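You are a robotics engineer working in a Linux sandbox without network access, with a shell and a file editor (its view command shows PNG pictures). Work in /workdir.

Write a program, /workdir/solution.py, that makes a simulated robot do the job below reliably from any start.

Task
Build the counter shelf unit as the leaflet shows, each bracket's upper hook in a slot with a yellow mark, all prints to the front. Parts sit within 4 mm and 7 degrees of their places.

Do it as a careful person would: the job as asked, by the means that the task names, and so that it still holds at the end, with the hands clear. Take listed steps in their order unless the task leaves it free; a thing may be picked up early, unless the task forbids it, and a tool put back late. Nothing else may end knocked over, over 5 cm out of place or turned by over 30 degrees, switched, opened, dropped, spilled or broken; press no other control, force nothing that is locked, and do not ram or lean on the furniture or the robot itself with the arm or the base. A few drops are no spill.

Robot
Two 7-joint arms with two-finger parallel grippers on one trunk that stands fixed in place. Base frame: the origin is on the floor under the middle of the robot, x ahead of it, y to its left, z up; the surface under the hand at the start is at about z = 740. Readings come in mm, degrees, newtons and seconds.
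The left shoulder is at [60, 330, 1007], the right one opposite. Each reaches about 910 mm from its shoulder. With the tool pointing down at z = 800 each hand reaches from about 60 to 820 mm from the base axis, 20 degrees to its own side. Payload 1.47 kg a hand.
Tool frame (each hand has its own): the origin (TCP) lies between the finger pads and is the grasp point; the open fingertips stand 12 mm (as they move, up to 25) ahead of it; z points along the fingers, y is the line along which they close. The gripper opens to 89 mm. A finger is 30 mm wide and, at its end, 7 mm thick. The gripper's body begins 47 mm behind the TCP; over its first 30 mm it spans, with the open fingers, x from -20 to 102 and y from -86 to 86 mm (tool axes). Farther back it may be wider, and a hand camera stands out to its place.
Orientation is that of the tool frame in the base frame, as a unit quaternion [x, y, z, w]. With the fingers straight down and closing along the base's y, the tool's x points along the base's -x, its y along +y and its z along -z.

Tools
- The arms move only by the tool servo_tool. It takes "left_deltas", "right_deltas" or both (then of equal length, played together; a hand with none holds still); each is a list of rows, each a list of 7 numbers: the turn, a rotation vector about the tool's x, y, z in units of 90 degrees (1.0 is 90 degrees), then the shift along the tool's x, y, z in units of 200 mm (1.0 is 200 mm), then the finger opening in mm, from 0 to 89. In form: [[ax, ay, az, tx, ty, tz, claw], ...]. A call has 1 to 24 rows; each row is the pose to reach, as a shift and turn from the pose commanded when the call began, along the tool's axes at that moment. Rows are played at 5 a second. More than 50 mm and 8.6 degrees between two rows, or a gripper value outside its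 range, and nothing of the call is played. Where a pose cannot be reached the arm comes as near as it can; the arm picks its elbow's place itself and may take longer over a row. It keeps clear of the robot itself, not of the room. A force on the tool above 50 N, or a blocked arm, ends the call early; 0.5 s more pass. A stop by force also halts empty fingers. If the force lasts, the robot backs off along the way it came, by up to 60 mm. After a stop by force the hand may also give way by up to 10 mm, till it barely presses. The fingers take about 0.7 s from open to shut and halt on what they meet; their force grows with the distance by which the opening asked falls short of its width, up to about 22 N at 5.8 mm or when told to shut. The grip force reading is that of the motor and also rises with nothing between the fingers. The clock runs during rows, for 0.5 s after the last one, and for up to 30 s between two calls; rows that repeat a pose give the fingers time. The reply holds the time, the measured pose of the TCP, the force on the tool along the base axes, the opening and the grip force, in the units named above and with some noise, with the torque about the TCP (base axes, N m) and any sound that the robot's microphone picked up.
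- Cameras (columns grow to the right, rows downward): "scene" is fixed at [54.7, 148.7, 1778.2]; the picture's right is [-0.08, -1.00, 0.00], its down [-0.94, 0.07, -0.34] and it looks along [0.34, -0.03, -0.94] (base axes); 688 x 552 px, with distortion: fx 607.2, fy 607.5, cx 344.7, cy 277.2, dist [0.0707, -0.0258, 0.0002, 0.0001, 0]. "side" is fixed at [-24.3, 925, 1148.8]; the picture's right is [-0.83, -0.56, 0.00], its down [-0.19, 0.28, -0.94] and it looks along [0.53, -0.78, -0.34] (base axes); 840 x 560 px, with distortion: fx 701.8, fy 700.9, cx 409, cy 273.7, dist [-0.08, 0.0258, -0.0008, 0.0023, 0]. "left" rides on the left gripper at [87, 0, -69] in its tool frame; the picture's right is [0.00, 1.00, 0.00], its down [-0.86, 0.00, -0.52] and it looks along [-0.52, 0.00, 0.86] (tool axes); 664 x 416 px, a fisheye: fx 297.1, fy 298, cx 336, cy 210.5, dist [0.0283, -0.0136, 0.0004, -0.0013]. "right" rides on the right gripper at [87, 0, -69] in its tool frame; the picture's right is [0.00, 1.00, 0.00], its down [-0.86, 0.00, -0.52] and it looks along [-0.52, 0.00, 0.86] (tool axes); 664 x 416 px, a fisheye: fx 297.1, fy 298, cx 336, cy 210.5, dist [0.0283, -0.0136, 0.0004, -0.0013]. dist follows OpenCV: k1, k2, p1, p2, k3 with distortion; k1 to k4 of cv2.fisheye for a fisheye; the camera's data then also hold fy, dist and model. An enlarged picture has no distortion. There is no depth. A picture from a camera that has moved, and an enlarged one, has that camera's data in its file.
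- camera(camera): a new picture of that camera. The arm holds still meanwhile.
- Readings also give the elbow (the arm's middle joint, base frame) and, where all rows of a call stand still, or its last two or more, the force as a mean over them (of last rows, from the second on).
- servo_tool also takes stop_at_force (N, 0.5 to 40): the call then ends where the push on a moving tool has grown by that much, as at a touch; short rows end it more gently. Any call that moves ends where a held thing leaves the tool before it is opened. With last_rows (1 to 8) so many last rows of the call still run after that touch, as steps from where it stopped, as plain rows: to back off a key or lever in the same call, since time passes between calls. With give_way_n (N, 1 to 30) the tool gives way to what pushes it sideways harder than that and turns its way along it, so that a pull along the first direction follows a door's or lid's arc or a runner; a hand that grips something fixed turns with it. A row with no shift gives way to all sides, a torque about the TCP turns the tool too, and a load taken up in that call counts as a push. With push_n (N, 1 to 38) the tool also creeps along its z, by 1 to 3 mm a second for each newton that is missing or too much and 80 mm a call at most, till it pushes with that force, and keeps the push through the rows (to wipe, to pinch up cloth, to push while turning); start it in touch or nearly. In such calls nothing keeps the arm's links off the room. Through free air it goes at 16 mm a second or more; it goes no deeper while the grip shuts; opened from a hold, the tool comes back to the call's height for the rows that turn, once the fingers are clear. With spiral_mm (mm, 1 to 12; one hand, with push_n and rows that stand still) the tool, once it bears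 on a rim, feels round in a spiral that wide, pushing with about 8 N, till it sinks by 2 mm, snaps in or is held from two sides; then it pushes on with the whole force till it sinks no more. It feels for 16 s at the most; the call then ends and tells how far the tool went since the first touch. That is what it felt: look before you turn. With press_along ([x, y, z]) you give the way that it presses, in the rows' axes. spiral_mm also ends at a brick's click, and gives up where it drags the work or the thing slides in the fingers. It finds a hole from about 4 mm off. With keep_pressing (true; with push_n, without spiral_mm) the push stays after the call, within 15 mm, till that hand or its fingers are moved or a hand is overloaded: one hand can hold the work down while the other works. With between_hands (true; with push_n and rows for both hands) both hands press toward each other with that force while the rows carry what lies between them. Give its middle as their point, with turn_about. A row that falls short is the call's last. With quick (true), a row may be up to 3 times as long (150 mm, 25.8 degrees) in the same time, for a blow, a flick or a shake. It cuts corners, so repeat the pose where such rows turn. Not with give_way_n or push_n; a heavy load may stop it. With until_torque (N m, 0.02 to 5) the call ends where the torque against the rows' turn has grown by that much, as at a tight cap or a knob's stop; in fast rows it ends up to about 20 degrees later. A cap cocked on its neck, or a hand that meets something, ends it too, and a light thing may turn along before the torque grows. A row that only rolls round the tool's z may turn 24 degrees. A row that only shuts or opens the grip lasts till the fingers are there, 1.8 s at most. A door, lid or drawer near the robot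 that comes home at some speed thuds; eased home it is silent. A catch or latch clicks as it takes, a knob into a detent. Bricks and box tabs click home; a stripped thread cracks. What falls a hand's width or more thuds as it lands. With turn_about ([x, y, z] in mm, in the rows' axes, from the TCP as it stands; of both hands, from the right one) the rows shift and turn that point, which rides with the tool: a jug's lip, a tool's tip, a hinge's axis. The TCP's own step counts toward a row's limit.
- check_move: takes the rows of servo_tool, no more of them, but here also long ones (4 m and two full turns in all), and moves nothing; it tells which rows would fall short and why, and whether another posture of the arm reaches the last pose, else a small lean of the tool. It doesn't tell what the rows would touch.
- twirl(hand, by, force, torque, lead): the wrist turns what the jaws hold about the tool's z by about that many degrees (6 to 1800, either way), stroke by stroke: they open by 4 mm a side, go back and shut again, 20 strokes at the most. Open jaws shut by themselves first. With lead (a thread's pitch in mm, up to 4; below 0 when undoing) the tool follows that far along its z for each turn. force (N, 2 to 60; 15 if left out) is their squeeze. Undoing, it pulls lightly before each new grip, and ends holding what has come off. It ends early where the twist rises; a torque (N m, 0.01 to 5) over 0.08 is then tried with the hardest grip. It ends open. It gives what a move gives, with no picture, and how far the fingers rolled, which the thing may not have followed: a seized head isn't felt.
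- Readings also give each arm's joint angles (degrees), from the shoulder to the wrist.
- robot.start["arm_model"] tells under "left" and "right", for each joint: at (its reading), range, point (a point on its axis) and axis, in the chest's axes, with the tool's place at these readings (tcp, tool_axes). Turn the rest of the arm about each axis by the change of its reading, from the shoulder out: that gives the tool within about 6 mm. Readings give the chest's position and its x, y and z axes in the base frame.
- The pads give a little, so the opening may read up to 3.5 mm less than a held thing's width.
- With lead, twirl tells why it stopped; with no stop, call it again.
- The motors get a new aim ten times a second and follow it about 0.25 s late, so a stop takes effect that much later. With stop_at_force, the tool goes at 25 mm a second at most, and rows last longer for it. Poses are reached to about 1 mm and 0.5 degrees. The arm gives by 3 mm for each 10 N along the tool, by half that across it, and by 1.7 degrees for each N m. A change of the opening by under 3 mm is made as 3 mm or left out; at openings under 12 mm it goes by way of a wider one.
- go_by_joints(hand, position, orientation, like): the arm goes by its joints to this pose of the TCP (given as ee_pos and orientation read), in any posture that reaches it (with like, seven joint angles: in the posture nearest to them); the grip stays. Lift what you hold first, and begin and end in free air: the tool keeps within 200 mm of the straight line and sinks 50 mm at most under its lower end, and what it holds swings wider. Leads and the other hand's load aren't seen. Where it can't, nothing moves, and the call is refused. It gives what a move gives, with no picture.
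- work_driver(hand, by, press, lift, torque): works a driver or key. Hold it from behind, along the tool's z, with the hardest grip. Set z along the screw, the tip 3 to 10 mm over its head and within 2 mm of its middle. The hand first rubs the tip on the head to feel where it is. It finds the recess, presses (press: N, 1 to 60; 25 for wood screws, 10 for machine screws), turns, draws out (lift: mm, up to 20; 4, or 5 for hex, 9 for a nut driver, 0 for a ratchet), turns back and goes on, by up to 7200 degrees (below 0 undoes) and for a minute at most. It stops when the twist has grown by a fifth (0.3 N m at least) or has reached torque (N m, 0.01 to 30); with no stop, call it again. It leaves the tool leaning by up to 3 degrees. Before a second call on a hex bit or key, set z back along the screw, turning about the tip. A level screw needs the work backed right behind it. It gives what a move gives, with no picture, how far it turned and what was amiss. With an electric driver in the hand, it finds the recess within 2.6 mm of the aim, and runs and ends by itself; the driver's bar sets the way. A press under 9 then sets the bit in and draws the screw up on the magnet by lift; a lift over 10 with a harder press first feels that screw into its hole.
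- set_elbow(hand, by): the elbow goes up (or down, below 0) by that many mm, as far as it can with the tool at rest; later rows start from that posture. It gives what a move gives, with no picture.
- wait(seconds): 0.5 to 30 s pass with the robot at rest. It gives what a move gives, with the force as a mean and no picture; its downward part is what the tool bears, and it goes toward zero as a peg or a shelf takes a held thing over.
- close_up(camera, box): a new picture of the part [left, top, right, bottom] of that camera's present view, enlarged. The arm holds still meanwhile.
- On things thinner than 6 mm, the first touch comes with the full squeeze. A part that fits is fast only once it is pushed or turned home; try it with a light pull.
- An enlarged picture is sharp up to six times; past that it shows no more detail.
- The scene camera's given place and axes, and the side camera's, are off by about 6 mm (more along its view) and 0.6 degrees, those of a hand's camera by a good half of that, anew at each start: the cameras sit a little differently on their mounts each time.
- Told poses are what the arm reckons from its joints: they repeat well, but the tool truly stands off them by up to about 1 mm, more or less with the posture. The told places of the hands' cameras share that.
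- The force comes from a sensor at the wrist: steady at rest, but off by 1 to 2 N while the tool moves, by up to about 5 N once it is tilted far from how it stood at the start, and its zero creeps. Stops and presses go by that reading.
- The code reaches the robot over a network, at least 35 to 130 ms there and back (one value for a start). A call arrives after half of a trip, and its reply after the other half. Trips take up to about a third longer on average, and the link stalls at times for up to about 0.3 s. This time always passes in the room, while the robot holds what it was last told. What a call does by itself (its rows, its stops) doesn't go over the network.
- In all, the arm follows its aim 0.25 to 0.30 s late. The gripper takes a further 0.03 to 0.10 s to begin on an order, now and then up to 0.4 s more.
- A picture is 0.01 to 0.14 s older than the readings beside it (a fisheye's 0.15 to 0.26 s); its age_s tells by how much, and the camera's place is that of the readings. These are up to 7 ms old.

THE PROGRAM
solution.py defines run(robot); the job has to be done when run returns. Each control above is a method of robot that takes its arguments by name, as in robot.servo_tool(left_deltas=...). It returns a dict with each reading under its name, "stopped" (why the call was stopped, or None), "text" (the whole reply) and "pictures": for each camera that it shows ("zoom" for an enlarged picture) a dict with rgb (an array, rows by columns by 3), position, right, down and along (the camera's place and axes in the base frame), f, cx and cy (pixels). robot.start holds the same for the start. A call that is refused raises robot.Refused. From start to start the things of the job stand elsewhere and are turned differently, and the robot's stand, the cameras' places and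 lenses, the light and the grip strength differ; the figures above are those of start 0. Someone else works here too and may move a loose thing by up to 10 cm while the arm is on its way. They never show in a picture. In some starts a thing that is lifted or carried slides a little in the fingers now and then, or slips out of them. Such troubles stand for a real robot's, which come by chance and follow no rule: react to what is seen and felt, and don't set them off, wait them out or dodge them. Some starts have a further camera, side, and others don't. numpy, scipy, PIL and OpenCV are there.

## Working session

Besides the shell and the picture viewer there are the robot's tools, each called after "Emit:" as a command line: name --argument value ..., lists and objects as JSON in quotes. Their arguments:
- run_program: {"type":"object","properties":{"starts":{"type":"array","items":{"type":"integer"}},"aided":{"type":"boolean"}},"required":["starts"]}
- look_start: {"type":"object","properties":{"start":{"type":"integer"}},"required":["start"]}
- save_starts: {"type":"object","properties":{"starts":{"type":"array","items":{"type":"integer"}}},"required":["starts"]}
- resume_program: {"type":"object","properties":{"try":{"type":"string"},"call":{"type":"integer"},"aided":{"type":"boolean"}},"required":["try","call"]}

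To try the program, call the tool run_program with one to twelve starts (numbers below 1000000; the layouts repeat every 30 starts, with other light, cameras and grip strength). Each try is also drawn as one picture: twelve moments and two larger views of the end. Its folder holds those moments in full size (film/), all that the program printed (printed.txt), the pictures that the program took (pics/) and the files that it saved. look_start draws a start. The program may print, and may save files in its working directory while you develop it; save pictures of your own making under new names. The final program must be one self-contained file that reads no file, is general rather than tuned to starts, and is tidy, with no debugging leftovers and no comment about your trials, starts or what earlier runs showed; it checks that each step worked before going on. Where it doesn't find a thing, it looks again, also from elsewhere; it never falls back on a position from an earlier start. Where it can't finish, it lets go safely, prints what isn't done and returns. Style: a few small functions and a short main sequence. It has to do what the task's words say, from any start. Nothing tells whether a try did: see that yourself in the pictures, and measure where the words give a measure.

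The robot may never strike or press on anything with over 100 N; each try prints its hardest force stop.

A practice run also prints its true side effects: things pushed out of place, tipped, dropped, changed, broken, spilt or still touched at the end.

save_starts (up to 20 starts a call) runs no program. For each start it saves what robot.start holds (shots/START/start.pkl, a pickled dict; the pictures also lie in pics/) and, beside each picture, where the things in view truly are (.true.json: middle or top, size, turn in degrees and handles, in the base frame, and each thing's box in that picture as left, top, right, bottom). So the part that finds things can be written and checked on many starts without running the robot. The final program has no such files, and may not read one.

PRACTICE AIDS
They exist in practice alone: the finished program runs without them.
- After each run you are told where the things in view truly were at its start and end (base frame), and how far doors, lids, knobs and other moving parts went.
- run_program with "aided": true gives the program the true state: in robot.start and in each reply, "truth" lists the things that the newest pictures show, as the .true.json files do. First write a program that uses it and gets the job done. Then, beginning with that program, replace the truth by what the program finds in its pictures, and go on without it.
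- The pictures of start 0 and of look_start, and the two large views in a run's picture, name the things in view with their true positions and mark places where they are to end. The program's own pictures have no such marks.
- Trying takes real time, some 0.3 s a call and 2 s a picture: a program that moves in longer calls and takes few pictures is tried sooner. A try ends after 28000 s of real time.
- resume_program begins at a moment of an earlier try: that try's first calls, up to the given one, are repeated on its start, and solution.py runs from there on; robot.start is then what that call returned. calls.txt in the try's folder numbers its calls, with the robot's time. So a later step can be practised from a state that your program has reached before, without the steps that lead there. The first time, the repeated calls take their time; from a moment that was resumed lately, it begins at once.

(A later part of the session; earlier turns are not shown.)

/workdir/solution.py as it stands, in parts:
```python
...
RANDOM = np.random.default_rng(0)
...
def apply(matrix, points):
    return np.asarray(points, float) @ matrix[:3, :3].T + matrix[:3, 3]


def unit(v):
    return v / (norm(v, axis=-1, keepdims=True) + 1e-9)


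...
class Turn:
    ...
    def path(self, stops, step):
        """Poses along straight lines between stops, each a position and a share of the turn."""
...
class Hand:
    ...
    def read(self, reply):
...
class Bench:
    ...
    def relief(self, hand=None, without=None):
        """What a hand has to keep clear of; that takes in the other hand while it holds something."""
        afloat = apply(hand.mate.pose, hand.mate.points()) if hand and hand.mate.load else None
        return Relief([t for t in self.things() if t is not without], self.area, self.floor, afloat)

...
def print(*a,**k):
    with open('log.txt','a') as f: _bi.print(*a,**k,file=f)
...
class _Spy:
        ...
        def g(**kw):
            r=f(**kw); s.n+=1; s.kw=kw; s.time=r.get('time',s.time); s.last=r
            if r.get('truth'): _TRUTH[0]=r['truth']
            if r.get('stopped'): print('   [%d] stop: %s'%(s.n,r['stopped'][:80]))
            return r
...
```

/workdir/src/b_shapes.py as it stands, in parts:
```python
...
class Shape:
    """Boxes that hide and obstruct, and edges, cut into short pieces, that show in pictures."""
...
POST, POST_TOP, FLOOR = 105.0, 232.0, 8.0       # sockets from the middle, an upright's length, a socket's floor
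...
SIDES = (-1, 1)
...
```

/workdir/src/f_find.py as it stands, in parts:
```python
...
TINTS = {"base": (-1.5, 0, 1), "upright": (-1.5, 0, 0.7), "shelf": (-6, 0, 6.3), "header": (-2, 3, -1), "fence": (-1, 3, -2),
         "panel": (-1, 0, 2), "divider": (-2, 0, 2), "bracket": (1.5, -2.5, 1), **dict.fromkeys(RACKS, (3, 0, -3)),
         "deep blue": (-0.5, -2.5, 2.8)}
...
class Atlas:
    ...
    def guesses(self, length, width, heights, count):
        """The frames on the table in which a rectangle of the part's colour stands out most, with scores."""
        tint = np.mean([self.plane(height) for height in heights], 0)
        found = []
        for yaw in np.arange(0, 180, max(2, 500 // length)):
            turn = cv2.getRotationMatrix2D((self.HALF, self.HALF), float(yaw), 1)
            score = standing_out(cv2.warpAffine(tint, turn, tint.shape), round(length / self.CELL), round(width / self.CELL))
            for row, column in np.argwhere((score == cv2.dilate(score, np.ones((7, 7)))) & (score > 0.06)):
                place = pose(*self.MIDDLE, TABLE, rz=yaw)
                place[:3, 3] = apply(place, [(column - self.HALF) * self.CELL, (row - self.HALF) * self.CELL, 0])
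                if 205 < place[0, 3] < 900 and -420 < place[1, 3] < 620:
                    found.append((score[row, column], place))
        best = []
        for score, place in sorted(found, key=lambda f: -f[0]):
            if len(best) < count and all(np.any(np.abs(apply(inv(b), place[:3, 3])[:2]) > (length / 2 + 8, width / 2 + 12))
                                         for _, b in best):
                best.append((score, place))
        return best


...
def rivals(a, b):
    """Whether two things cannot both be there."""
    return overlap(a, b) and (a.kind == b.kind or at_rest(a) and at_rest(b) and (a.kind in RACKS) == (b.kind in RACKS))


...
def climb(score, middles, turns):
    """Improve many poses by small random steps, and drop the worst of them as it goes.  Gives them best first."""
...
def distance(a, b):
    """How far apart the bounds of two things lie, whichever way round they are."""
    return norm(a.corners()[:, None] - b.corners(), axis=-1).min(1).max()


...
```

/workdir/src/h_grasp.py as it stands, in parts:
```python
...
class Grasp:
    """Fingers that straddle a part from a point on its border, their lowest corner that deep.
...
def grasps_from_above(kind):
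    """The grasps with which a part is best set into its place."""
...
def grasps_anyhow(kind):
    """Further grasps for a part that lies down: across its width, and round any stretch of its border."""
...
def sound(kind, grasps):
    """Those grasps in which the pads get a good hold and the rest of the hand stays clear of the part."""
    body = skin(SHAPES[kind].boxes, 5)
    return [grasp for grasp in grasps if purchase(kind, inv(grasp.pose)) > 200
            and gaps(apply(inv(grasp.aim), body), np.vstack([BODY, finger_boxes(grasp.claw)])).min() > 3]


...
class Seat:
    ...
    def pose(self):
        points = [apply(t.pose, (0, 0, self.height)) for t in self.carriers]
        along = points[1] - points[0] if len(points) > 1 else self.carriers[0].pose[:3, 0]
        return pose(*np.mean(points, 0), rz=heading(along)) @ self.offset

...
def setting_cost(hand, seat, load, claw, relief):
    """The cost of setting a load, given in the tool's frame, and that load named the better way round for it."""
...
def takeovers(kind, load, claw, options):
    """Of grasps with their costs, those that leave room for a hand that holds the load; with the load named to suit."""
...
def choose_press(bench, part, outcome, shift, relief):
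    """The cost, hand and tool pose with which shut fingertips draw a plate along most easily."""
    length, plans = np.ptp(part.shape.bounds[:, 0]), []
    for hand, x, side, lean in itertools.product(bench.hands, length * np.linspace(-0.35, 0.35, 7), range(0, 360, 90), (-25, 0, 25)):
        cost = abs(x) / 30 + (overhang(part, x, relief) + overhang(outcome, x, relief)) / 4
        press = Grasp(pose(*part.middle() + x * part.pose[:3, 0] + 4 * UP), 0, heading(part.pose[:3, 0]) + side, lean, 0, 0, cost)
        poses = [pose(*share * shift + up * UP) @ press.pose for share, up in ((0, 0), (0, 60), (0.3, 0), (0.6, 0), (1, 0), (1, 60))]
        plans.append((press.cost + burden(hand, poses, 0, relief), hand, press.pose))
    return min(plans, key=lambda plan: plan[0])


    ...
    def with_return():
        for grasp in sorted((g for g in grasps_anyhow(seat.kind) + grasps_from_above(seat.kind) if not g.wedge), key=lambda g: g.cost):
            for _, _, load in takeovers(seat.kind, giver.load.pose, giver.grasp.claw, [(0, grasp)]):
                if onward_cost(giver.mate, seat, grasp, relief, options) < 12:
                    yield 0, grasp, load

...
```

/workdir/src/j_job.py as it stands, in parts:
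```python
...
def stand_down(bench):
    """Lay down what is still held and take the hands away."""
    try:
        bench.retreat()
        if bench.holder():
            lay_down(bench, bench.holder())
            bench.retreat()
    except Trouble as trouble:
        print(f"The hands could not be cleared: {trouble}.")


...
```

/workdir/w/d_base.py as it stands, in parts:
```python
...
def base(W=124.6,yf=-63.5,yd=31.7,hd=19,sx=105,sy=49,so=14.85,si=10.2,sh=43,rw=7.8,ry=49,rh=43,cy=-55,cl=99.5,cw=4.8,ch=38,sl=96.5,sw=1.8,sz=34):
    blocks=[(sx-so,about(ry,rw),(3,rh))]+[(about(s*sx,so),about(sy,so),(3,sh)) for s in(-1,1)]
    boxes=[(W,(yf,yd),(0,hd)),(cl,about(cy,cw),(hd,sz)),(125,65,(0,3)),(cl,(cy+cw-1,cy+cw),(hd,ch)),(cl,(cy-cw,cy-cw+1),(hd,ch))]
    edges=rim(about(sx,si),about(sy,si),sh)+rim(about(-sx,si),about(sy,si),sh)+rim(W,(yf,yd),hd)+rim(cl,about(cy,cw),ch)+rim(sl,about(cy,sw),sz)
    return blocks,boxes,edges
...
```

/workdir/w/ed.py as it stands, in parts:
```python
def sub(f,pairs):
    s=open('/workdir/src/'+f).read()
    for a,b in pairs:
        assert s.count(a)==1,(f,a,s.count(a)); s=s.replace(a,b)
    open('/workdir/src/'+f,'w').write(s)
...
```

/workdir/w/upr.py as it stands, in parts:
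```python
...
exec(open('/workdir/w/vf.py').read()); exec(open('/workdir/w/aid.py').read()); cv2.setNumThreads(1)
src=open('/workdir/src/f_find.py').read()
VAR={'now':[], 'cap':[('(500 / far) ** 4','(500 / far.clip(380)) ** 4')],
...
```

```bash
cd /workdir; cat src/b_shapes.py src/d_hand.py src/e_plan.py; cat b.sh
```

```text
# ---------------------------------------------------------------- shapes

def box(x, y, z):
    """A box from its three ranges; a single number is a range about zero."""
    return np.transpose([(-r, r) if np.isscalar(r) else sorted(r) for r in (x, y, z)]).astype(float)


def gaps(points, boxes):
    """About how far each point lies outside the nearest of the boxes; below zero inside one."""
    return np.maximum(boxes[:, 0] - points[:, None], points[:, None] - boxes[:, 1]).max(-1).min(-1)


def loop(*corners):
    return [(a, b) for a, b in zip(corners, corners[1:] + corners[:1])]


def rim(x, y, z):
    """The edges of a level rectangle."""
    (x0, y0, _), (x1, y1, _) = box(x, y, 0)
    return loop((x0, y0, z), (x1, y0, z), (x1, y1, z), (x0, y1, z))


def wires(x, y, z):
    """The twelve edges of a box."""
    low, high = rim(x, y, z[0]), rim(x, y, z[1])
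    return low + high + [(a[0], b[0]) for a, b in zip(low, high)]


def about(middle, half):
    return middle - half, middle + half


def plate(outline, half):
    """The edges of an upright plate with an outline in x and z."""
    faces = [loop(*[(x, y, z) for x, z in outline]) for y in (-half, half)]
    return faces[0] + faces[1] + [(a[0], b[0]) for a, b in zip(*faces)]


class Shape:
    """Boxes that hide and obstruct, and edges, cut into short pieces, that show in pictures."""

    def __init__(self, blocks=(), boxes=(), edges=(), piece=3.0):
        self.boxes = np.array([box(*b) for b in (*blocks, *boxes)])
        pieces = []
        for a, b in [*edges, *(e for block in blocks for e in wires(*block))]:
            stops = np.linspace(a, b, max(1, round(norm(np.subtract(b, a)) / piece)) + 1)
            pieces += zip(stops[:-1], stops[1:])
        self.edges = np.array(pieces)
        self.bounds = np.array([self.boxes[:, 0].min(0), self.boxes[:, 1].max(0)])


class Thing:
    """A part of some kind at some pose; match tells how well the pictures bore that out."""

    def __init__(self, kind, place):
        self.kind, self.shape, self.pose = kind, SHAPES[kind], place
        self.match, self.inspected, self.marks = 0.0, False, np.zeros(len(SLOTS))

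    def middle(self):
        return apply(self.pose, self.shape.bounds.mean(0))

    def corners(self, margin=0.0):
        return apply(self.pose, list(itertools.product(*(self.shape.bounds + [[-margin], [margin]]).T)))


def fingertip(opening):
    return 25.5 - 13 * (opening / 89) ** 2


def finger_boxes(opening):
    """The fingers and the palm in the tool's frame."""
    tip, gap = fingertip(opening), opening / 2
    links = [(15.5, gap, 7.5, (tip - 40, tip)), (8, gap, 14, (tip - 40, tip - 9)), (15, gap, 19, (tip - 50, tip - 39)),
             (13, 0.6 * gap, 0.4 * gap + 32, (-47, tip - 48)), (7, gap, 59 - 0.38 * gap, (-75, tip - 57))]
    return np.array([box(27, 51, (-77, -46))]
                    + [box(x, (s * y, s * (y + thick)), z) for x, y, thick, z in links for s in SIDES])


BODY = np.array([box(34, 51, (-150, -77)), box((-59, -34), 18, (-119, -79)), box(42, 42, (-290, -150)),
                 box((73, 103), 22, (-80, -65)), box((73, 110), 22, (-99, -77)), box((34, 85), 12, (-125, -90))])
CAMERA = frame((87, 0, -69), [(0, 1, 0), (-0.8555, 0, -0.5178), (-0.5178, 0, 0.8555)])
POST, POST_TOP, FLOOR = 105.0, 232.0, 8.0       # sockets from the middle, an upright's length, a socket's floor
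SLOTS = 60.0 + 22.0 * np.arange(8)              # the slots' middles over an upright's foot
SIDES = (-1, 1)
BRACKET = [(-87.5, 0), (-7.5, 0), (-5.3, -2.2), (-5.3, -6), (0, -6), (0, -7), (7, -7), (9, -9), (9, -19.3),
           (3.5, -19.3), (3.5, -13.8), (0, -13.8), (0, -29), (7, -29), (9, -31), (9, -41.3), (3.5, -41.3),
           (3.5, -35.8), (0, -35.8), (0, -41.8), (-12, -41.8), (-87.5, -12)]


def channel(x, y, floor):
    """Boxes and edges of a funnel-mouthed channel with the given outer ranges."""
    (x0, y0, _), (x1, y1, _) = box(x, y, 0)
    mouth = floor + 15.6
    slot = rim((x0 + 3.4, x1 - 3.4), (y0 + 3.4, y1 - 3.4), mouth - 3)
    walls = [(x, (y0, y0 + 1)), (x, (y1 - 1, y1)), ((x0, x0 + 1), y), ((x1 - 1, x1), y)]
    return [(x, y, (floor, mouth - 3))] + [(*wall, (floor, mouth)) for wall in walls], rim(x, y, mouth) + slot


def base_shape():
    boxes, edges = channel(99.8, about(-104.9, 5.15), 19.2)
    blocks = [(90, 7.7, (3, 43))] + [(about(s * POST, 14.85), 14.85, (3, 43)) for s in SIDES]
    edges += rim(124.6, (-112.5, -17.4), 19) + [e for s in SIDES for e in rim(about(s * POST, 10.2), 10.2, 43)]
    return Shape(blocks, boxes + [(124.6, (-112.5, -17.4), (0, 19)), (125, (-114, 16), (0, 3))], edges)


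def upright_shape():
    lips = [((s * 10, s * 17), (t * 2.4, t * 5), (40, POST_TOP)) for s in SIDES for t in SIDES]
    slots = [e for z in SLOTS for e in loop(*[(x, -10, z + h) for x, h in ((-2.5, -8), (2.5, -8), (2.5, 8), (-2.5, 8))])]
    return Shape([(10, 10, (0, POST_TOP)), *lips], edges=rim(7.35, 7.35, POST_TOP) + slots, piece=4.0)


def shelf_shape():
    boxes, edges = [(111.4, 45.8, (0, 14.6))], []
    for x, y in [(99.8, (-45.8, -36))] + [(about(s * 35, 5.05), (-36, 41)) for s in SIDES]:
        boxes, edges = (a + b for a, b in zip((boxes, edges), channel(x, y, 14.5)))
    edges += [((s * 111.4, -45.8, 0), (s * 111.4, 45.8, 0)) for s in SIDES] + rim(111.4, 45.8, 14.6)
    return Shape([(99.9, (42.9, 45.9), (14.6, 33.8))], boxes, edges)


def header_shape():
    feet = [(about(s * POST, r), r, z) for s in SIDES for r, z in ((10, (12, 17)), (6.5, (0, 12)))]
    return Shape([(120, 2, (17, 72)), *feet])


def leaflet_shape():
    """An A3 sheet that leans back by 30 degrees, with the lines between its pictures."""
    def spot(x, up):
        return x, up * 0.5, up * 0.866

    edges = [(spot(x, 17), spot(x, 273)) for x in (-200, -100, 0, 100, 200)]
    edges += [(spot(-200, up), spot(200, up)) for up in (17, 102, 188, 273)]
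    edges += loop(spot(-210, 8), spot(210, 8), spot(210, 305), spot(-210, 305))
    return Shape((), [(210, (up * 0.5 + 1, 155), (0, up * 0.866)) for up in range(20, 310, 15)], edges, 12.0)


SHAPES = {
    "leaflet": leaflet_shape(), "plate rack": Shape([(150.3, 105, (0, 17.5))], piece=6.0),
    "small rack": Shape([(126, 57.7, (0, 22))], piece=6.0), "holder": Shape([(122.2, 25, (0, 18.3))], piece=6.0),
    "base": base_shape(), "upright": upright_shape(), "shelf": shelf_shape(), "header": header_shape(),
    "fence": Shape([(94.5, 1.5, (0, 30))]), "panel": Shape([(93.5, 1.5, (0, 97))]), "divider": Shape([(33, 1.5, (0, 40))], piece=2.0),
    "bracket": Shape(edges=plate(BRACKET, 1.5), piece=2.0, boxes=[
        ((x, -5.3), 1.5, (z, 0)) for x, z in ((-87.5, -12), (-68, -19.5), (-49, -27), (-30, -34.5))]
        + [((-12, 0), 1.5, (-41.8, -6)), ((0, 9), 1.5, (-19.3, -7)), ((0, 9), 1.5, (-41.3, -29))]),
}

# ---------------------------------------------------------------- the hands

def tool_pose(position, camera_side, lean=0.0):
    """Fingers down, the camera toward a compass angle; lean swings the fingers toward the camera's side."""
    return pose(*position, rz=camera_side) @ pose(ry=-lean) @ pose(rx=180)


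class Turn:
    """The way from one orientation to another: the fingers swing the short way as the tool spins, by whole turns more if asked."""

    def __init__(self, start, goal, turns=0):
        *_, z, w = Rotation.from_matrix(start[:3, :3].T @ goal[:3, :3]).as_quat()
        self.start, self.twist = start, wrapped(2 * np.degrees(np.arctan2(z, w))) + 360 * turns
        self.swing = vector(inv(start) @ goal @ pose(rz=-self.twist))[3:]
        self.angle = np.hypot(self.twist, norm(self.swing))

    def path(self, stops, step):
        """Poses along straight lines between stops, each a position and a share of the turn."""
        rows = []
        for a, b in zip(stops, stops[1:]):
            count = int(max(norm(b[:3] - a[:3]) / step, abs(b[3] - a[3]) * self.angle / 7.5)) + 1
            rows += list(np.linspace(a, b, count + 1)[1:])
        rows = np.array(rows)
        turned = (Rotation.from_rotvec(rows[:, 3:] * self.swing, degrees=True)
                  * Rotation.from_rotvec(rows[:, 3:] * [0, 0, self.twist], degrees=True))
        path = np.tile(np.eye(4), (len(rows), 1, 1))
        path[:, :3, :3], path[:, :3, 3] = self.start[:3, :3] @ turned.as_matrix(), rows[:, :3]
        return path


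def glide(start, goal, step=45.0, turns=0):
    return Turn(start, goal, turns).path([np.r_[start[:3, 3], 0], np.r_[goal[:3, 3], 1]], step)


class Hand:
    """One arm with its gripper and camera."""

    POSTURE = [15, -7, -52, 87, -6, 92, 2]      # the joints at home: out to the side and high up

    def __init__(self, robot, name):
        self.robot, self.name = robot, name
        self.side = 1 if name == "left" else -1
        self.chest, self.model = frame(robot.start["chest position"], robot.start["chest axes"]), robot.start["arm_model"][name]
        self.shoulder, self.lens = apply(self.chest, self.model["point"][0]), robot.start["pictures"][name]
        self.mount, self.claw, self.load, self.grasp = np.zeros(6), 89.0, None, None
        self.home = self.reckon(self.POSTURE)
        self.mate, self.shunned = None, []
        self.read(robot.start)

    def call(self, control, **arguments):
        try:
            reply = getattr(self.robot, control)(**arguments)
        except self.robot.Refused as refusal:
            raise Refusal(f"the robot refused: {refusal}") from None
        for hand in sorted((self, self.mate), key=lambda h: bool(h.load)):
            hand.read(reply)

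    def read(self, reply):
        reading = {key[len(self.name) + 1:]: value for key, value in reply.items() if key.startswith(self.name)}
        self.pose = frame(reading["ee_pos"], Rotation.from_quat(reading["orientation"]).as_matrix().T)
        self.force, self.opening = np.array(reading["force"]), reading["opening"]
        self.joints, self.elbow, self.stopped = reading["joint angles"], reading["elbow"], reply["stopped"]
        if self.load and self.opening < self.grasp.width / 2:
            kind, self.load = self.load.kind, None
            raise Lost(f"the {kind} slipped from the fingers")

    def reckon(self, joints):
        """The tool's pose at the given joint angles."""
        place = self.chest
        for point, axis, angle in zip(self.model["point"], self.model["axis"], np.subtract(joints, self.model["at"])):
            place = place @ pose(*point, *np.multiply(axis, angle)) @ inv(pose(*point))
        return place @ frame(self.model["tcp"], self.model["tool_axes"])

    def posture(self, path):
        """For each pose, with the elbow up: wrist, elbow, stretch of the arm, and the wrist's bend, spin and roll."""
        path = np.reshape(path, (-1, 4, 4))
        along = path[:, :3, 2]
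        heel = path[:, :3, 3] - 247 * along - self.shoulder
        forearm = unit(heel)
        for _ in range(3):
            out = unit(forearm - (forearm * along).sum(1, keepdims=True) * along)
            wrist = heel - 76 * out
            stretch, ahead = norm(wrist, axis=1, keepdims=True), unit(wrist)
            above = unit(UP - ahead[:, 2:] * ahead)
            slope = np.arccos(np.clip((stretch ** 2 + 351 ** 2 - 298 ** 2) / (2 * 351 * stretch), -1, 1))
            forearm = np.cos(slope + 0.22) * ahead - np.sin(slope + 0.22) * above
        elbow = wrist - 351 * (np.cos(slope) * ahead - np.sin(slope) * above)
        bend = np.degrees(np.arccos((forearm * along).sum(1).clip(-1, 1)))
        spin = np.degrees(np.arctan2((out * path[:, :3, 1]).sum(1), (out * path[:, :3, 0]).sum(1)))
        roll = np.degrees(np.arccos((unit(np.cross(forearm, along)) * np.cross(above, ahead)).sum(1).clip(-1, 1)))
        return wrist + self.shoulder, elbow + self.shoulder, stretch[:, 0], bend, spin, roll

    def rows(self, path):
        steps = [vector(inv(self.pose) @ p) for p in path]
        for last, step in zip(steps, steps[1:]):
            if norm(step[3:] - last[3:]) > 180:
                step[3:] *= 1 - 360 / norm(step[3:])
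        return {self.name + "_deltas": [[*(s[3:] / 90), *(s[:3] / 200), self.claw] for s in steps]}

    def can_follow(self, path):
        """Whether the arm, from the posture that it is in, would keep near a path."""
        with contextlib.suppress(self.robot.Refused):
            text = self.robot.check_move(**self.rows(path[::-1][::len(path) // 24 + 1][::-1]))["text"]
            if any(float(mm) >= 15 for mm in re.findall(r"short by ([\d.]+) mm", text)): print("   check", text[:150], self.joints)  #D
            return all(float(mm) < 15 for mm in re.findall(r"short by ([\d.]+) mm", text))
        return False

    def play(self, path, claw=None, **options):
        """Go through the poses; False if the robot stopped or fell short."""
        self.claw = self.claw if claw is None else claw
        for first in range(0, len(path), 24):
            self.call("servo_tool", **self.rows(path[first:first + 24]), **options)
            short = vector(inv(self.pose) @ path[first:first + 24][-1])
            if self.stopped or norm(short[:3]) > 4 or norm(short[3:]) > 1:
                return False
        return True

    def move(self, goal, step=45.0, **options):
        return self.play(glide(self.pose, goal, step), **options)

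    def shift(self, by, step=45.0, **options):
        return self.move(pose(*by) @ self.pose, step, **options)

    def pick_way(self, path):
        """Go through the poses one at a time, as long as the arm keeps near them."""
        for goal in path:
            arrived = self.move(goal)
            if self.stopped or norm((goal - self.pose)[:3, 3]) > 15:
                break
        return arrived

    def close_in(self, goal, point=(0, 0, 0), tolerance=0.3):
        """Correct the pose until a point in the tool's frame is where the goal puts it."""
        for attempt in range(7):
            off = apply(goal, point) - apply(self.pose, point)
            if attempt < 2 and norm(vector(inv(goal) @ self.pose)[3:]) > 0.4:
                self.move(goal, 5, stop_at_force=15)
            elif norm(off) > tolerance:
                self.shift(off, 5, stop_at_force=15)
            else:
                break
            if self.stopped:
                raise Trouble("the hand has met something")
        if norm(apply(goal, point) - apply(self.pose, point)) > 3:
            raise Trouble("the arm cannot get there")

    def held(self):
        """What the hand holds, in the base frame."""
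        return [Thing(self.load.kind, self.pose @ self.load.pose)] if self.load else []

    def points(self):
        """The skin of the hand and of what it holds, in the tool's frame."""
        if not self.load:
            return bare_hand(self.claw)
        return np.vstack([bare_hand(self.grasp.width), apply(self.load.pose, skin(self.load.shape.boxes))])

    def grip(self, claw):
        self.play([self.pose] * 2, claw)

    def raise_elbow(self):
        _, elbow, _, _, spin, _ = self.posture(self.pose)
        if elbow[0, 2] - self.elbow[2] > 35 and abs(spin[0]) < 155:
            self.call("set_elbow", hand=self.name, by=float(min(elbow[0, 2] - self.elbow[2], 400)))

    def swing(self, joints):
        """Go to a posture by the joints, if the robot finds a way there."""
        goal = self.reckon(joints)
        with contextlib.suppress(Refusal):
            self.call("go_by_joints", hand=self.name, position=goal[:3, 3].tolist(),
                      orientation=Rotation.from_matrix(goal[:3, :3]).as_quat().tolist(), like=joints.tolist())

    def look(self, at=None):
        """A picture at rest: the whole view, or a close-up that takes in the given points."""
        self.call("wait", seconds=0.5)
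        if at is None:
            picture = self.robot.camera(camera=self.name)["pictures"][self.name]
        else:
            size = np.array(self.lens["rgb"].shape[1::-1])
            spots = pixels(self.lens, apply(inv(self.pose @ CAMERA @ pose(*self.mount)), at))
            low, high = np.clip(spots.min(0) - 6, 0, size), np.clip(spots.max(0) + 6, 0, size)
            half = np.minimum(max(50, (high - low).max() / 2), size / 2)
            middle = np.clip((low + high) / 2, half, size - half)
            frame_box = [int(v) for v in (*(middle - half), *(middle + half))]
            picture = self.robot.close_up(camera=self.name, box=frame_box)["pictures"]["zoom"]
        return self.view(self.pose, picture)

    def view(self, tool, picture=None):
        """The view from a pose, past the hand's own fingers and load and past the other hand."""
        blocks = [(tool, finger_boxes(self.opening))] + ([(tool @ self.load.pose, self.load.shape.boxes)] if self.load else [])
        blocks.append((self.mate.pose, np.vstack([BODY, finger_boxes(self.mate.opening)])))
        return View(picture or self.lens, self, tool, blocks)


# ---------------------------------------------------------------- keeping clear

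def skin(boxes, spacing=9.0):
    """Points all over the faces of the boxes."""
    points = []
    for low, high in boxes:
        axes = [np.linspace(a, b, int((b - a) / spacing) + 2) for a, b in zip(low, high)]
        grid = np.stack(np.meshgrid(*axes), -1).reshape(-1, 3)
        points.append(grid[((grid == low) | (grid == high)).any(1)])
    return np.vstack(points)


LIMB = skin([box(42, 42, 42)], 14)


class Relief:
    """How high the things stand over each spot of the table, widened by a few margins."""

    MARGINS, CELL, CORNER = (0, 3, 10, 24), 2.0, np.array([-100.0, -900.0])

    def __init__(self, things, area, floor, afloat):
        """Outside the area, where nothing is known, the margins stand tall.  Afloat are points in the air."""
        blocks = [apply(t.pose, list(itertools.product(*block.T))) for t in things for block in t.shape.boxes]
        heights, known = np.full((900, 650), TABLE, np.float32), np.zeros((900, 650), np.uint8)
        for corners in sorted(blocks, key=lambda c: c[:, 2].max()):
            cv2.fillConvexPoly(heights, self.outline(corners), float(corners[:, 2].max()))
        cv2.fillConvexPoly(known, self.outline(area), 1)
        feared = np.float32(np.maximum(heights, np.where(cv2.dilate(known, np.ones((61, 61))), floor, max(floor, TABLE + 170))))
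        self.layers = np.stack([heights] + [cv2.dilate(feared, cv2.getStructuringElement(cv2.MORPH_ELLIPSE, (m | 1, m | 1))) + m
                                            for m in self.MARGINS[1:]])
        self.afloat = None if afloat is None else KDTree(afloat)
        self.brink = min((corners[:, 0].min() for corners in blocks), default=0)

    def outline(self, points):
        return cv2.convexHull(np.rint((points[:, :2] - self.CORNER) / self.CELL).astype(np.int32))

    def headroom(self, points):
        """For each margin, how high the points are above it."""
        x, y = np.moveaxis(np.rint((points[..., :2] - self.CORNER) / self.CELL).astype(int), -1, 0)
        return points[..., 2] - self.layers[:, y.clip(0, 899), x.clip(0, 649)]

    def crowding(self, points):
        """For each row of points, how many of the margins it breaks."""
        broken = (self.headroom(points) < 0).any(-1)
        if self.afloat:
            broken |= self.afloat.query(points, distance_upper_bound=40)[0].min(-1) < np.c_[list(self.MARGINS)] + 10
        return broken.sum(0)


@functools.cache
def bare_hand(claw, spared=4):
    """The skin of a hand and the plane on which its pads shut, without so much of the fingertips."""
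    fingers = skin([*finger_boxes(claw), box(15, 0, (-20, fingertip(claw)))], 7)
    return np.vstack([skin(BODY), fingers[fingers[:, 2] < fingertip(claw) - spared]])


def strain(hand, path):
    """How awkward the poses are for the arm: 0 easy, 1 just possible."""
    wrist, _, stretch, bend, _, roll = hand.posture(path)
    path = np.reshape(path, (-1, 4, 4))
    links = np.stack([wrist, *(path[:, :3, 3] - back * path[:, :3, 2] for back in (80, 247))])
    gap = norm(links[..., :2] - hand.shoulder[:2] * [1, -1], axis=-1).min(0)
    return np.max([(stretch - 560) / 78, (215 - stretch) / 50, (45 - bend) / 25, (bend - 130) / 25, (roll - 55) / 60,
                   (260 - gap) / 60, 0 * gap], 0)


def skeleton(hand, path):
    """For each pose, points along the arm from the shoulder to the fingers."""
    path = np.reshape(path, (-1, 4, 4))
    wrist, elbow = hand.posture(path)[:2]
    joints = np.stack([0 * wrist + hand.shoulder, elbow, wrist, path[:, :3, 3] - 247 * path[:, :3, 2], path[:, :3, 3]], 1)
    return np.concatenate([joints[:, 1:] + share * (joints[:, :-1] - joints[:, 1:]) for share in (0, 0.25, 0.5, 0.75)], 1)


def arm_gap(hand, path, mate_path):
    """For each pose, how near the arm comes to the other arm at any of that one's poses."""
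    return norm(skeleton(hand, path)[:, :, None] - skeleton(hand.mate, mate_path).reshape(-1, 3), axis=-1).min((1, 2))


def crowding(hand, path, points, relief):
    """How many margins the hand and the forearm break at each pose."""
    path = np.reshape(path, (-1, 4, 4))
    wrist, elbow = hand.posture(path)[:2]
    limb = np.concatenate([(wrist + k * (elbow - wrist))[:, None] + LIMB for k in (0, 0.2, 0.4)], 1)
    body = points @ path[:, :3, :3].transpose(0, 2, 1) + path[:, None, :3, 3]
    return relief.crowding(np.concatenate([body, limb], 1))


def winding(hand, path):
    """The wrist's spin along a path that starts where the hand is."""
    spin = np.unwrap(hand.posture([hand.pose, *path])[4], period=360)
    return spin + 360 * np.round((hand.side * hand.joints[6] - spin[0]) / 360)


def route(hand, goal, relief):
    """A short path to the goal that the arm can follow, clear of all things; a load is kept well over the table."""
    points, ends = hand.points(), (np.r_[hand.pose[:3, 3], 0], np.r_[goal[:3, 3], 1])
    turn = min((Turn(hand.pose, goal, k) for k in (0, -1, 1)),
               key=lambda t: max(abs(winding(hand, t.path(ends, 45))[-1]), 185))
    limit = max(1.0, *strain(hand, [hand.pose, goal])) + 0.03
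    berth = min(220, *arm_gap(hand, [hand.pose, goal], hand.mate.pose)) - 5

    def cost(stops):
        path = turn.path([ends[0], *stops, ends[1]], 22)
        spin = np.abs(winding(hand, path))
        awkward = (strain(hand, path) - limit).clip(0).sum() + (spin - max(185, spin[0], spin[-1])).clip(0).sum() / 20
        awkward += (berth - arm_gap(hand, path, hand.mate.pose)).clip(0).sum() / 50
        broken = crowding(hand, path, points, relief)
        broken[0] = min(broken[0], 2)
        risky = np.array([0, 40, 400, 2000 if broken[-1] == 3 else 1e4, 1e4])[broken] + 0.3 * bool(hand.load) * (relief.brink + 110 - path[:, 0, 3]).clip(0)
        return 22 * len(path) + risky.sum() + (1e4 + 1e3 * awkward) * (awkward > 0)

    top = max(ends[0][2], ends[1][2])
    tries = [np.array([[*ends[0][:2], top + up, 0], [*ends[1][:2], top + up, 1]]) for up in (0, 40, 90, 160, 240)]
    tries = [np.linspace(*ends, 4)[1:3]] + tries
    ranked = sorted(((cost(stops), k) for k, stops in enumerate(tries)))
    for attempt in range(400):
        best = tries[ranked[0][1]]
        if ranked[0][0] < 22 * len(turn.path([ends[0], *best, ends[1]], 22)) + 100 + 5 * attempt:
            break
        stops = tries[ranked[RANDOM.integers(min(4, len(ranked)))][1]]
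        stops = stops + RANDOM.normal(size=(2, 4)) * [1, 1, 0.6, 0.004] * RANDOM.choice([15, 50, 120])
        tries.append(stops.clip([180, -620, TABLE, 0], [900, 640, 1300, 1]))
        ranked = sorted(ranked + [(cost(tries[-1]), len(tries) - 1)])
    if ranked[0][0] >= 1e4:
        raise Trouble("no free path")
    return turn.path([ends[0], *tries[ranked[0][1]], ends[1]], 45)
#!/bin/bash
# b.sh x1  -> experiment build; b.sh dev -> full + recorder; b.sh -> final (lines ending in #D dropped)
cd /workdir
if [ -z "$1" ]; then cat src/*.py | grep -v '#D$' > solution.py
elif [ "$1" = dev ]; then cat src/*.py w/rec.py > solution.py
else cat src/*.py w/$1.py w/rec.py > solution.py; fi
python3 -c "import ast;ast.parse(open('/workdir/solution.py').read())"; wc -l solution.py
```

```bash
cd /workdir; ./b.sh; awk 'length>132{print FILENAME":"FNR": "length}' solution.py; awk 'length>132' solution.py; echo; grep -n "#" solution.py | grep -v "^[0-9]*:# ---" ; grep -n "print(" solution.py; grep -n -i "open(\|pickle\|truth\|trial\|start [0-9]\|debug" solution.py
```

```text
2062 solution.py
solution.py:215: 134
solution.py:706: 156
solution.py:943: 136
solution.py:1015: 135
solution.py:1017: 136
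solution.py:1363: 134
solution.py:1375: 133
solution.py:1388: 138
solution.py:1503: 136
solution.py:1522: 143
solution.py:1594: 133
solution.py:1597: 133
solution.py:1627: 135
solution.py:1632: 135
solution.py:1669: 137
solution.py:1933: 135
solution.py:2031: 134
    "fence": Shape([(94.5, 1.5, (0, 30))]), "panel": Shape([(93.5, 1.5, (0, 97))]), "divider": Shape([(33, 1.5, (0, 40))], piece=2.0),
        risky = np.array([0, 40, 400, 2000 if broken[-1] == 3 else 1e4, 1e4])[broken] + 0.3 * bool(hand.load) * (relief.brink + 110 - path[:, 0, 3]).clip(0)
    for merit, middle, turn in climb(score, RANDOM.choice(spots, 3000, p=odds / odds.sum()), Rotation.random(3000, RANDOM).as_matrix()):
    """Things of a kind that lie anyhow and show a cue, with their merits.  The outset is the views and things from before the work."""
        return other in (kind, "leaflet", "upright") or cue == kind and unit(np.array(TINTS[other])) @ unit(np.array(TINTS[kind])) > 0.7
    return sound(kind, [Grasp(pose(middle + x, 0, top), depth, side, lean, 4 if kind == "header" else 3, 13 if depths[0] < 25 else 20,
        return [Grasp(pose(z=z, rz=turn) @ pose(y=-10, rx=90), 19, side, lean, 20 if turn % 180 else 34, 20, abs(z - 116) / 60, roll)
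            grasps += [Grasp(centre @ pose(rz=over) @ pose(y=y0, rx=90), thick, 0, 0, width, 12, abs(x) / 60 + abs(2 * reach - width) / 8)
    costs = {hand: [(setting_cost(hand, seat, inv(grasp.pose), grasp.claw, relief)[0], grasp) for grasp in grasps_from_above(seat.kind)]
    poses[:, :3, :3], poses[:, :3, 3] = Rotation.random(4000, RANDOM).as_matrix(), RANDOM.uniform((330, -90, 1000), (540, 90, 1200), (4000, 3))
    for hand, x, side, lean in itertools.product(bench.hands, length * np.linspace(-0.35, 0.35, 7), range(0, 360, 90), (-25, 0, 25)):
        poses = [pose(*share * shift + up * UP) @ press.pose for share, up in ((0, 0), (0, 60), (0.3, 0), (0.6, 0), (1, 0), (1, 60))]
        for grasp in sorted((g for g in grasps_anyhow(seat.kind) + grasps_from_above(seat.kind) if not g.wedge), key=lambda g: g.cost):
    for _, grasp, load in itertools.chain(takeovers(seat.kind, giver.load.pose, giver.grasp.claw, options[giver.mate]), with_return()):
        former = [t for t in bench.outset[1] if t.kind == part.kind and distance(t, part) < 45 and not any(rivals(t, o) for o in others)]
        return min(norm((apply(base.pose, (side * POST, 0, 0)) + shift - hand.shoulder)[:2]) for hand in bench.hands for side in SIDES)
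            way = [(-38, 0, 7.4, 1), (-11, 0, 7.4, 1), (2, 0, 7.4, 1), (2, 0, -4, 1)]       # tip up, so that the heel clears the slot

22:FOUND = 0.42            # the share of its edges that a thing must show
157:POST, POST_TOP, FLOOR = 105.0, 232.0, 8.0       # sockets from the middle, an upright's length, a socket's floor
158:SLOTS = 60.0 + 22.0 * np.arange(8)              # the slots' middles over an upright's foot
442:    POSTURE = [15, -7, -52, 87, -6, 92, 2]      # the joints at home: out to the side and high up
732:PALE = ("upright", "shelf")                                # parts with too little colour to be told by it
733:ON_WHITE = {"panel": "holes", "divider": "deep blue"}      # what tells these parts from the pale ones that they may fall onto
735:# How parts rest: length and width of a level section, its heights over the table, the part's pose under its middle
1035:# The face that carries a print or marks: its points along the part, across it, and half the part's thickness
2031:            way = [(-38, 0, 7.4, 1), (-11, 0, 7.4, 1), (2, 0, 7.4, 1), (2, 0, -4, 1)]       # tip up, so that the heel clears the slot
1986:            print(f"{seat.name}: {caught}")
2049:        print(f"The hands could not be cleared: {trouble}.")
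2058:        print("The shelf unit is built.")
2061:        print(f"Not done, as {trouble}. Still to be set: {', '.join(f'{n} x {kind}' for kind, n in left.items())}.")
```

```bash
cd /workdir; cat > /tmp/e2.py <<'EOF'
exec(open('/workdir/w/ed.py').read())
sub('b_shapes.py', [
('''"panel": Shape([(93.5, 1.5, (0, 97))]), "divider": Shape(''','''"panel": Shape([(93.5, 1.5, (0, 97))]),
    "divider": Shape('''),
])
sub('e_plan.py', [
('''[broken] + 0.3 * bool(hand.load) * (relief.brink + 110 - path[:, 0, 3]).clip(0)
''','''[broken]
        risky = risky + 0.3 * bool(hand.load) * (relief.brink + 110 - path[:, 0, 3]).clip(0)
'''),
])
sub('f_find.py', [
('''    best = []
    for merit, middle, turn in climb(score, RANDOM.choice(spots, 3000, p=odds / odds.sum()), Rotation.random(3000, RANDOM).as_matrix()):
''','''    best, seeds = [], RANDOM.choice(spots, 3000, p=odds / odds.sum())
    for merit, middle, turn in climb(score, seeds, Rotation.random(3000, RANDOM).as_matrix()):
'''),
('''    """Things of a kind that lie anyhow and show a cue, with their merits.  The outset is the views and things from before the work."""
''','''    """Things of a kind that lie anyhow and show a cue, with their merits.

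    The outset is the views and the things from before the work."""
'''),
('''        return other in (kind, "leaflet", "upright") or cue == kind and unit(np.array(TINTS[other])) @ unit(np.array(TINTS[kind])) > 0.7
''','''        return (other in (kind, "leaflet", "upright")
                or cue == kind and unit(np.array(TINTS[other])) @ unit(np.array(TINTS[kind])) > 0.7)
'''),
])
sub('h_grasp.py', [
('''    return sound(kind, [Grasp(pose(middle + x, 0, top), depth, side, lean, 4 if kind == "header" else 3, 13 if depths[0] < 25 else 20,
                              abs(x) / 25 + (depths[0] - depth) / 6)
''','''    width, play = 4 if kind == "header" else 3, 13 if depths[0] < 25 else 20
    return sound(kind, [Grasp(pose(middle + x, 0, top), depth, side, lean, width, play, abs(x) / 25 + (depths[0] - depth) / 6)
'''),
('''        return [Grasp(pose(z=z, rz=turn) @ pose(y=-10, rx=90), 19, side, lean, 20 if turn % 180 else 34, 20, abs(z - 116) / 60, roll)
                for z in (70, 116, 160) for turn in range(0, 360, 90) for side in (90, 270)
''','''        return [Grasp(pose(z=z, rz=turn) @ pose(y=-10, rx=90), 19, side, lean, width, 20, abs(z - 116) / 60, roll)
                for z in (70, 116, 160) for turn, width in ((0, 34), (90, 20), (180, 34), (270, 20)) for side in (90, 270)
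'''),
('''            grasps += [Grasp(centre @ pose(rz=over) @ pose(y=y0, rx=90), thick, 0, 0, width, 12, abs(x) / 60 + abs(2 * reach - width) / 8)
                       for over in (0, 180)]
''','''            cost = abs(x) / 60 + abs(2 * reach - width) / 8
            grasps += [Grasp(centre @ pose(rz=over) @ pose(y=y0, rx=90), thick, 0, 0, width, 12, cost) for over in (0, 180)]
'''),
('''    costs = {hand: [(setting_cost(hand, seat, inv(grasp.pose), grasp.claw, relief)[0], grasp) for grasp in grasps_from_above(seat.kind)]
             for hand in bench.hands}
''','''    costs = {hand: [(setting_cost(hand, seat, inv(grasp.pose), grasp.claw, relief)[0], grasp)
                    for grasp in grasps_from_above(seat.kind)] for hand in bench.hands}
'''),
('''    poses[:, :3, :3], poses[:, :3, 3] = Rotation.random(4000, RANDOM).as_matrix(), RANDOM.uniform((330, -90, 1000), (540, 90, 1200), (4000, 3))
''','''    poses[:, :3, :3] = Rotation.random(4000, RANDOM).as_matrix()
    poses[:, :3, 3] = RANDOM.uniform((330, -90, 1000), (540, 90, 1200), (4000, 3))
'''),
('''    length, plans = np.ptp(part.shape.bounds[:, 0]), []
    for hand, x, side, lean in itertools.product(bench.hands, length * np.linspace(-0.35, 0.35, 7), range(0, 360, 90), (-25, 0, 25)):
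''','''    spots, plans = np.ptp(part.shape.bounds[:, 0]) * np.linspace(-0.35, 0.35, 7), []
    stages = (0, 0), (0, 60), (0.3, 0), (0.6, 0), (1, 0), (1, 60)
    for hand, x, side, lean in itertools.product(bench.hands, spots, range(0, 360, 90), (-25, 0, 25)):
'''),
('''for share, up in ((0, 0), (0, 60), (0.3, 0), (0.6, 0), (1, 0), (1, 60))]''','''for share, up in stages]'''),
('''        for grasp in sorted((g for g in grasps_anyhow(seat.kind) + grasps_from_above(seat.kind) if not g.wedge), key=lambda g: g.cost):
''','''        straight = [grasp for grasp in grasps_anyhow(seat.kind) + grasps_from_above(seat.kind) if not grasp.wedge]
        for grasp in sorted(straight, key=lambda grasp: grasp.cost):
'''),
('''    for _, grasp, load in itertools.chain(takeovers(seat.kind, giver.load.pose, giver.grasp.claw, options[giver.mate]), with_return()):
''','''    direct = takeovers(seat.kind, giver.load.pose, giver.grasp.claw, options[giver.mate])
    for _, grasp, load in itertools.chain(direct, with_return()):
'''),
])
sub('i_work.py', [
('''        former = [t for t in bench.outset[1] if t.kind == part.kind and distance(t, part) < 45 and not any(rivals(t, o) for o in others)]
''','''        former = [t for t in bench.outset[1]
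                  if t.kind == part.kind and distance(t, part) < 45 and not any(rivals(t, other) for other in others)]
'''),
('''        return min(norm((apply(base.pose, (side * POST, 0, 0)) + shift - hand.shoulder)[:2]) for hand in bench.hands for side in SIDES)
''','''        sockets = apply(base.pose, [(side * POST, 0, 0) for side in SIDES]) + shift
        return min(norm((socket - hand.shoulder)[:2]) for hand in bench.hands for socket in sockets)
'''),
])
sub('j_job.py', [
('''            way = [(-38, 0, 7.4, 1), (-11, 0, 7.4, 1), (2, 0, 7.4, 1), (2, 0, -4, 1)]       # tip up, so that the heel clears the slot
''','''            way = [(-38, 0, 7.4, 1), (-11, 0, 7.4, 1), (2, 0, 7.4, 1), (2, 0, -4, 1)]   # tip up: the heel must clear the slot
'''),
('''    except Trouble as trouble:
        left = ''','''    except Exception as trouble:
        left = '''),
])
EOF
python3 /tmp/e2.py; python3 w/names.py; ./b.sh; awk 'length>132' solution.py; OMP_NUM_THREADS=1 timeout 550 python3 w/mock.py 7 2>&1 | tail -2
```

```text
unused globals ['run', 'SPY']
unused def run
2073 solution.py
7 5  uR uR uL uL fL fL pL pL pL pL bR bR bR bR sL sL sL fL fL dR dR dL dL bR bR bL bL sL fL fL dL dL dL dL hL hL calls 1044 rows 4472 strain 0.99 159s
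```

```bash
cd /workdir; cat w/names.py | head -30; grep -n "SPY\|note(\|mark(\|begin(\|merit = merit\|#D" solution.py; python3 - <<'EOF'
import ast,builtins
src=open('/workdir/solution.py').read(); t=ast.parse(src)
import symtable
st=symtable.symtable(src,'s','exec'); top={s.get_name() for s in st.get_symbols() if s.is_assigned() or s.is_imported() or s.is_namespace()}
used=set()
def walk(tb):
    for s in tb.get_symbols():
        if s.is_referenced() and (s.is_global() or tb is st):
            used.add(s.get_name())
    for c in tb.get_children(): walk(c)
walk(st)
print('undefined',[n for n in used if n not in top and not hasattr(builtins,n)]); print('unused',top-used)
fs=[(n.end_lineno-n.lineno+1,n.name) for n in ast.walk(t) if isinstance(n,ast.FunctionDef)]
print(len(fs),sorted(fs)[-8:])
EOF
tail -32 solution.py
```

```text
import symtable,builtins,sys,ast,re
src=open('/workdir/solution.py').read(); top=symtable.symtable(src,'s','exec')
G={s.get_name() for s in top.get_symbols() if s.is_assigned() or s.is_imported() or s.is_namespace()}|set(dir(builtins))|{'SPY'}
used=set()
def walk(t):
    for s in t.get_symbols():
        if s.is_referenced() and (s.is_global() or t is top):
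            used.add(s.get_name())
            if s.get_name() not in G: print('undefined',t.get_name(),s.get_name())

    for c in t.get_children(): walk(c)
walk(top); print('unused globals',[n for n in G-used-set(dir(builtins)) if n[0]!='_'])
for n in ast.walk(ast.parse(src)):
    if isinstance(n,ast.FunctionDef) and len(re.findall(r'\b'+n.name+r'\b',src))<2: print('unused def',n.name)
undefined []
unused {'run'}
210 [(24, 'grasps_anyhow'), (24, 'leaflet'), (24, 'put'), (24, 'stray_guesses'), (25, 'draw_near'), (25, 'inspect'), (25, 'seize'), (34, 'route')]
            way = [(-38, 0, 7.4, 1), (-11, 0, 7.4, 1), (2, 0, 7.4, 1), (2, 0, -4, 1)]   # tip up: the heel must clear the slot
            yield Seat(f"{name} {side} bracket", [post], pose(0, -10, 5.8, rz=90), way, slot)
        shelf = Seat(f"{name} shelf", posts, pose(0, -57.7, -6.2), [(0, -20, 38, 0), (0, 0, 15, 0), (0, 0, -4, 0)], slot)
        yield shelf
        yield Seat(f"{name} fence", [shelf.part], pose(0, -40.9, 17.4), drop(13))
        for side, x in (("left", -35), ("right", 35)):
            yield Seat(f"{name} {side} divider", [shelf.part], pose(x, 2.5, 18, rz=90), drop(12))
    yield Seat("header", posts, pose(z=-12), drop(12), POST_TOP)


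def stand_down(bench):
    """Lay down what is still held and take the hands away."""
    try:
        bench.retreat()
        if bench.holder():
            lay_down(bench, bench.holder())
            bench.retreat()
    except Trouble as trouble:
        print(f"The hands could not be cleared: {trouble}.")


def run(robot):
    bench = Bench(robot)
    try:
        take_stock(bench)
        for seat in leaflet(bench):
            fill(bench, seat)
        print("The shelf unit is built.")
    except Exception as trouble:
        left = collections.Counter(PARTS) - collections.Counter(t.kind for t in bench.built)
        print(f"Not done, as {trouble}. Still to be set: {', '.join(f'{n} x {kind}' for kind, n in left.items())}.")
    stand_down(bench)
```

```bash
cd /workdir; rm -rf old/src_045; cp -r src old/src_045; cp solution.py old/final_045.py; md5sum solution.py
```

```text
0756cbc7a013099b278cd1b5678a3eb8  solution.py
```

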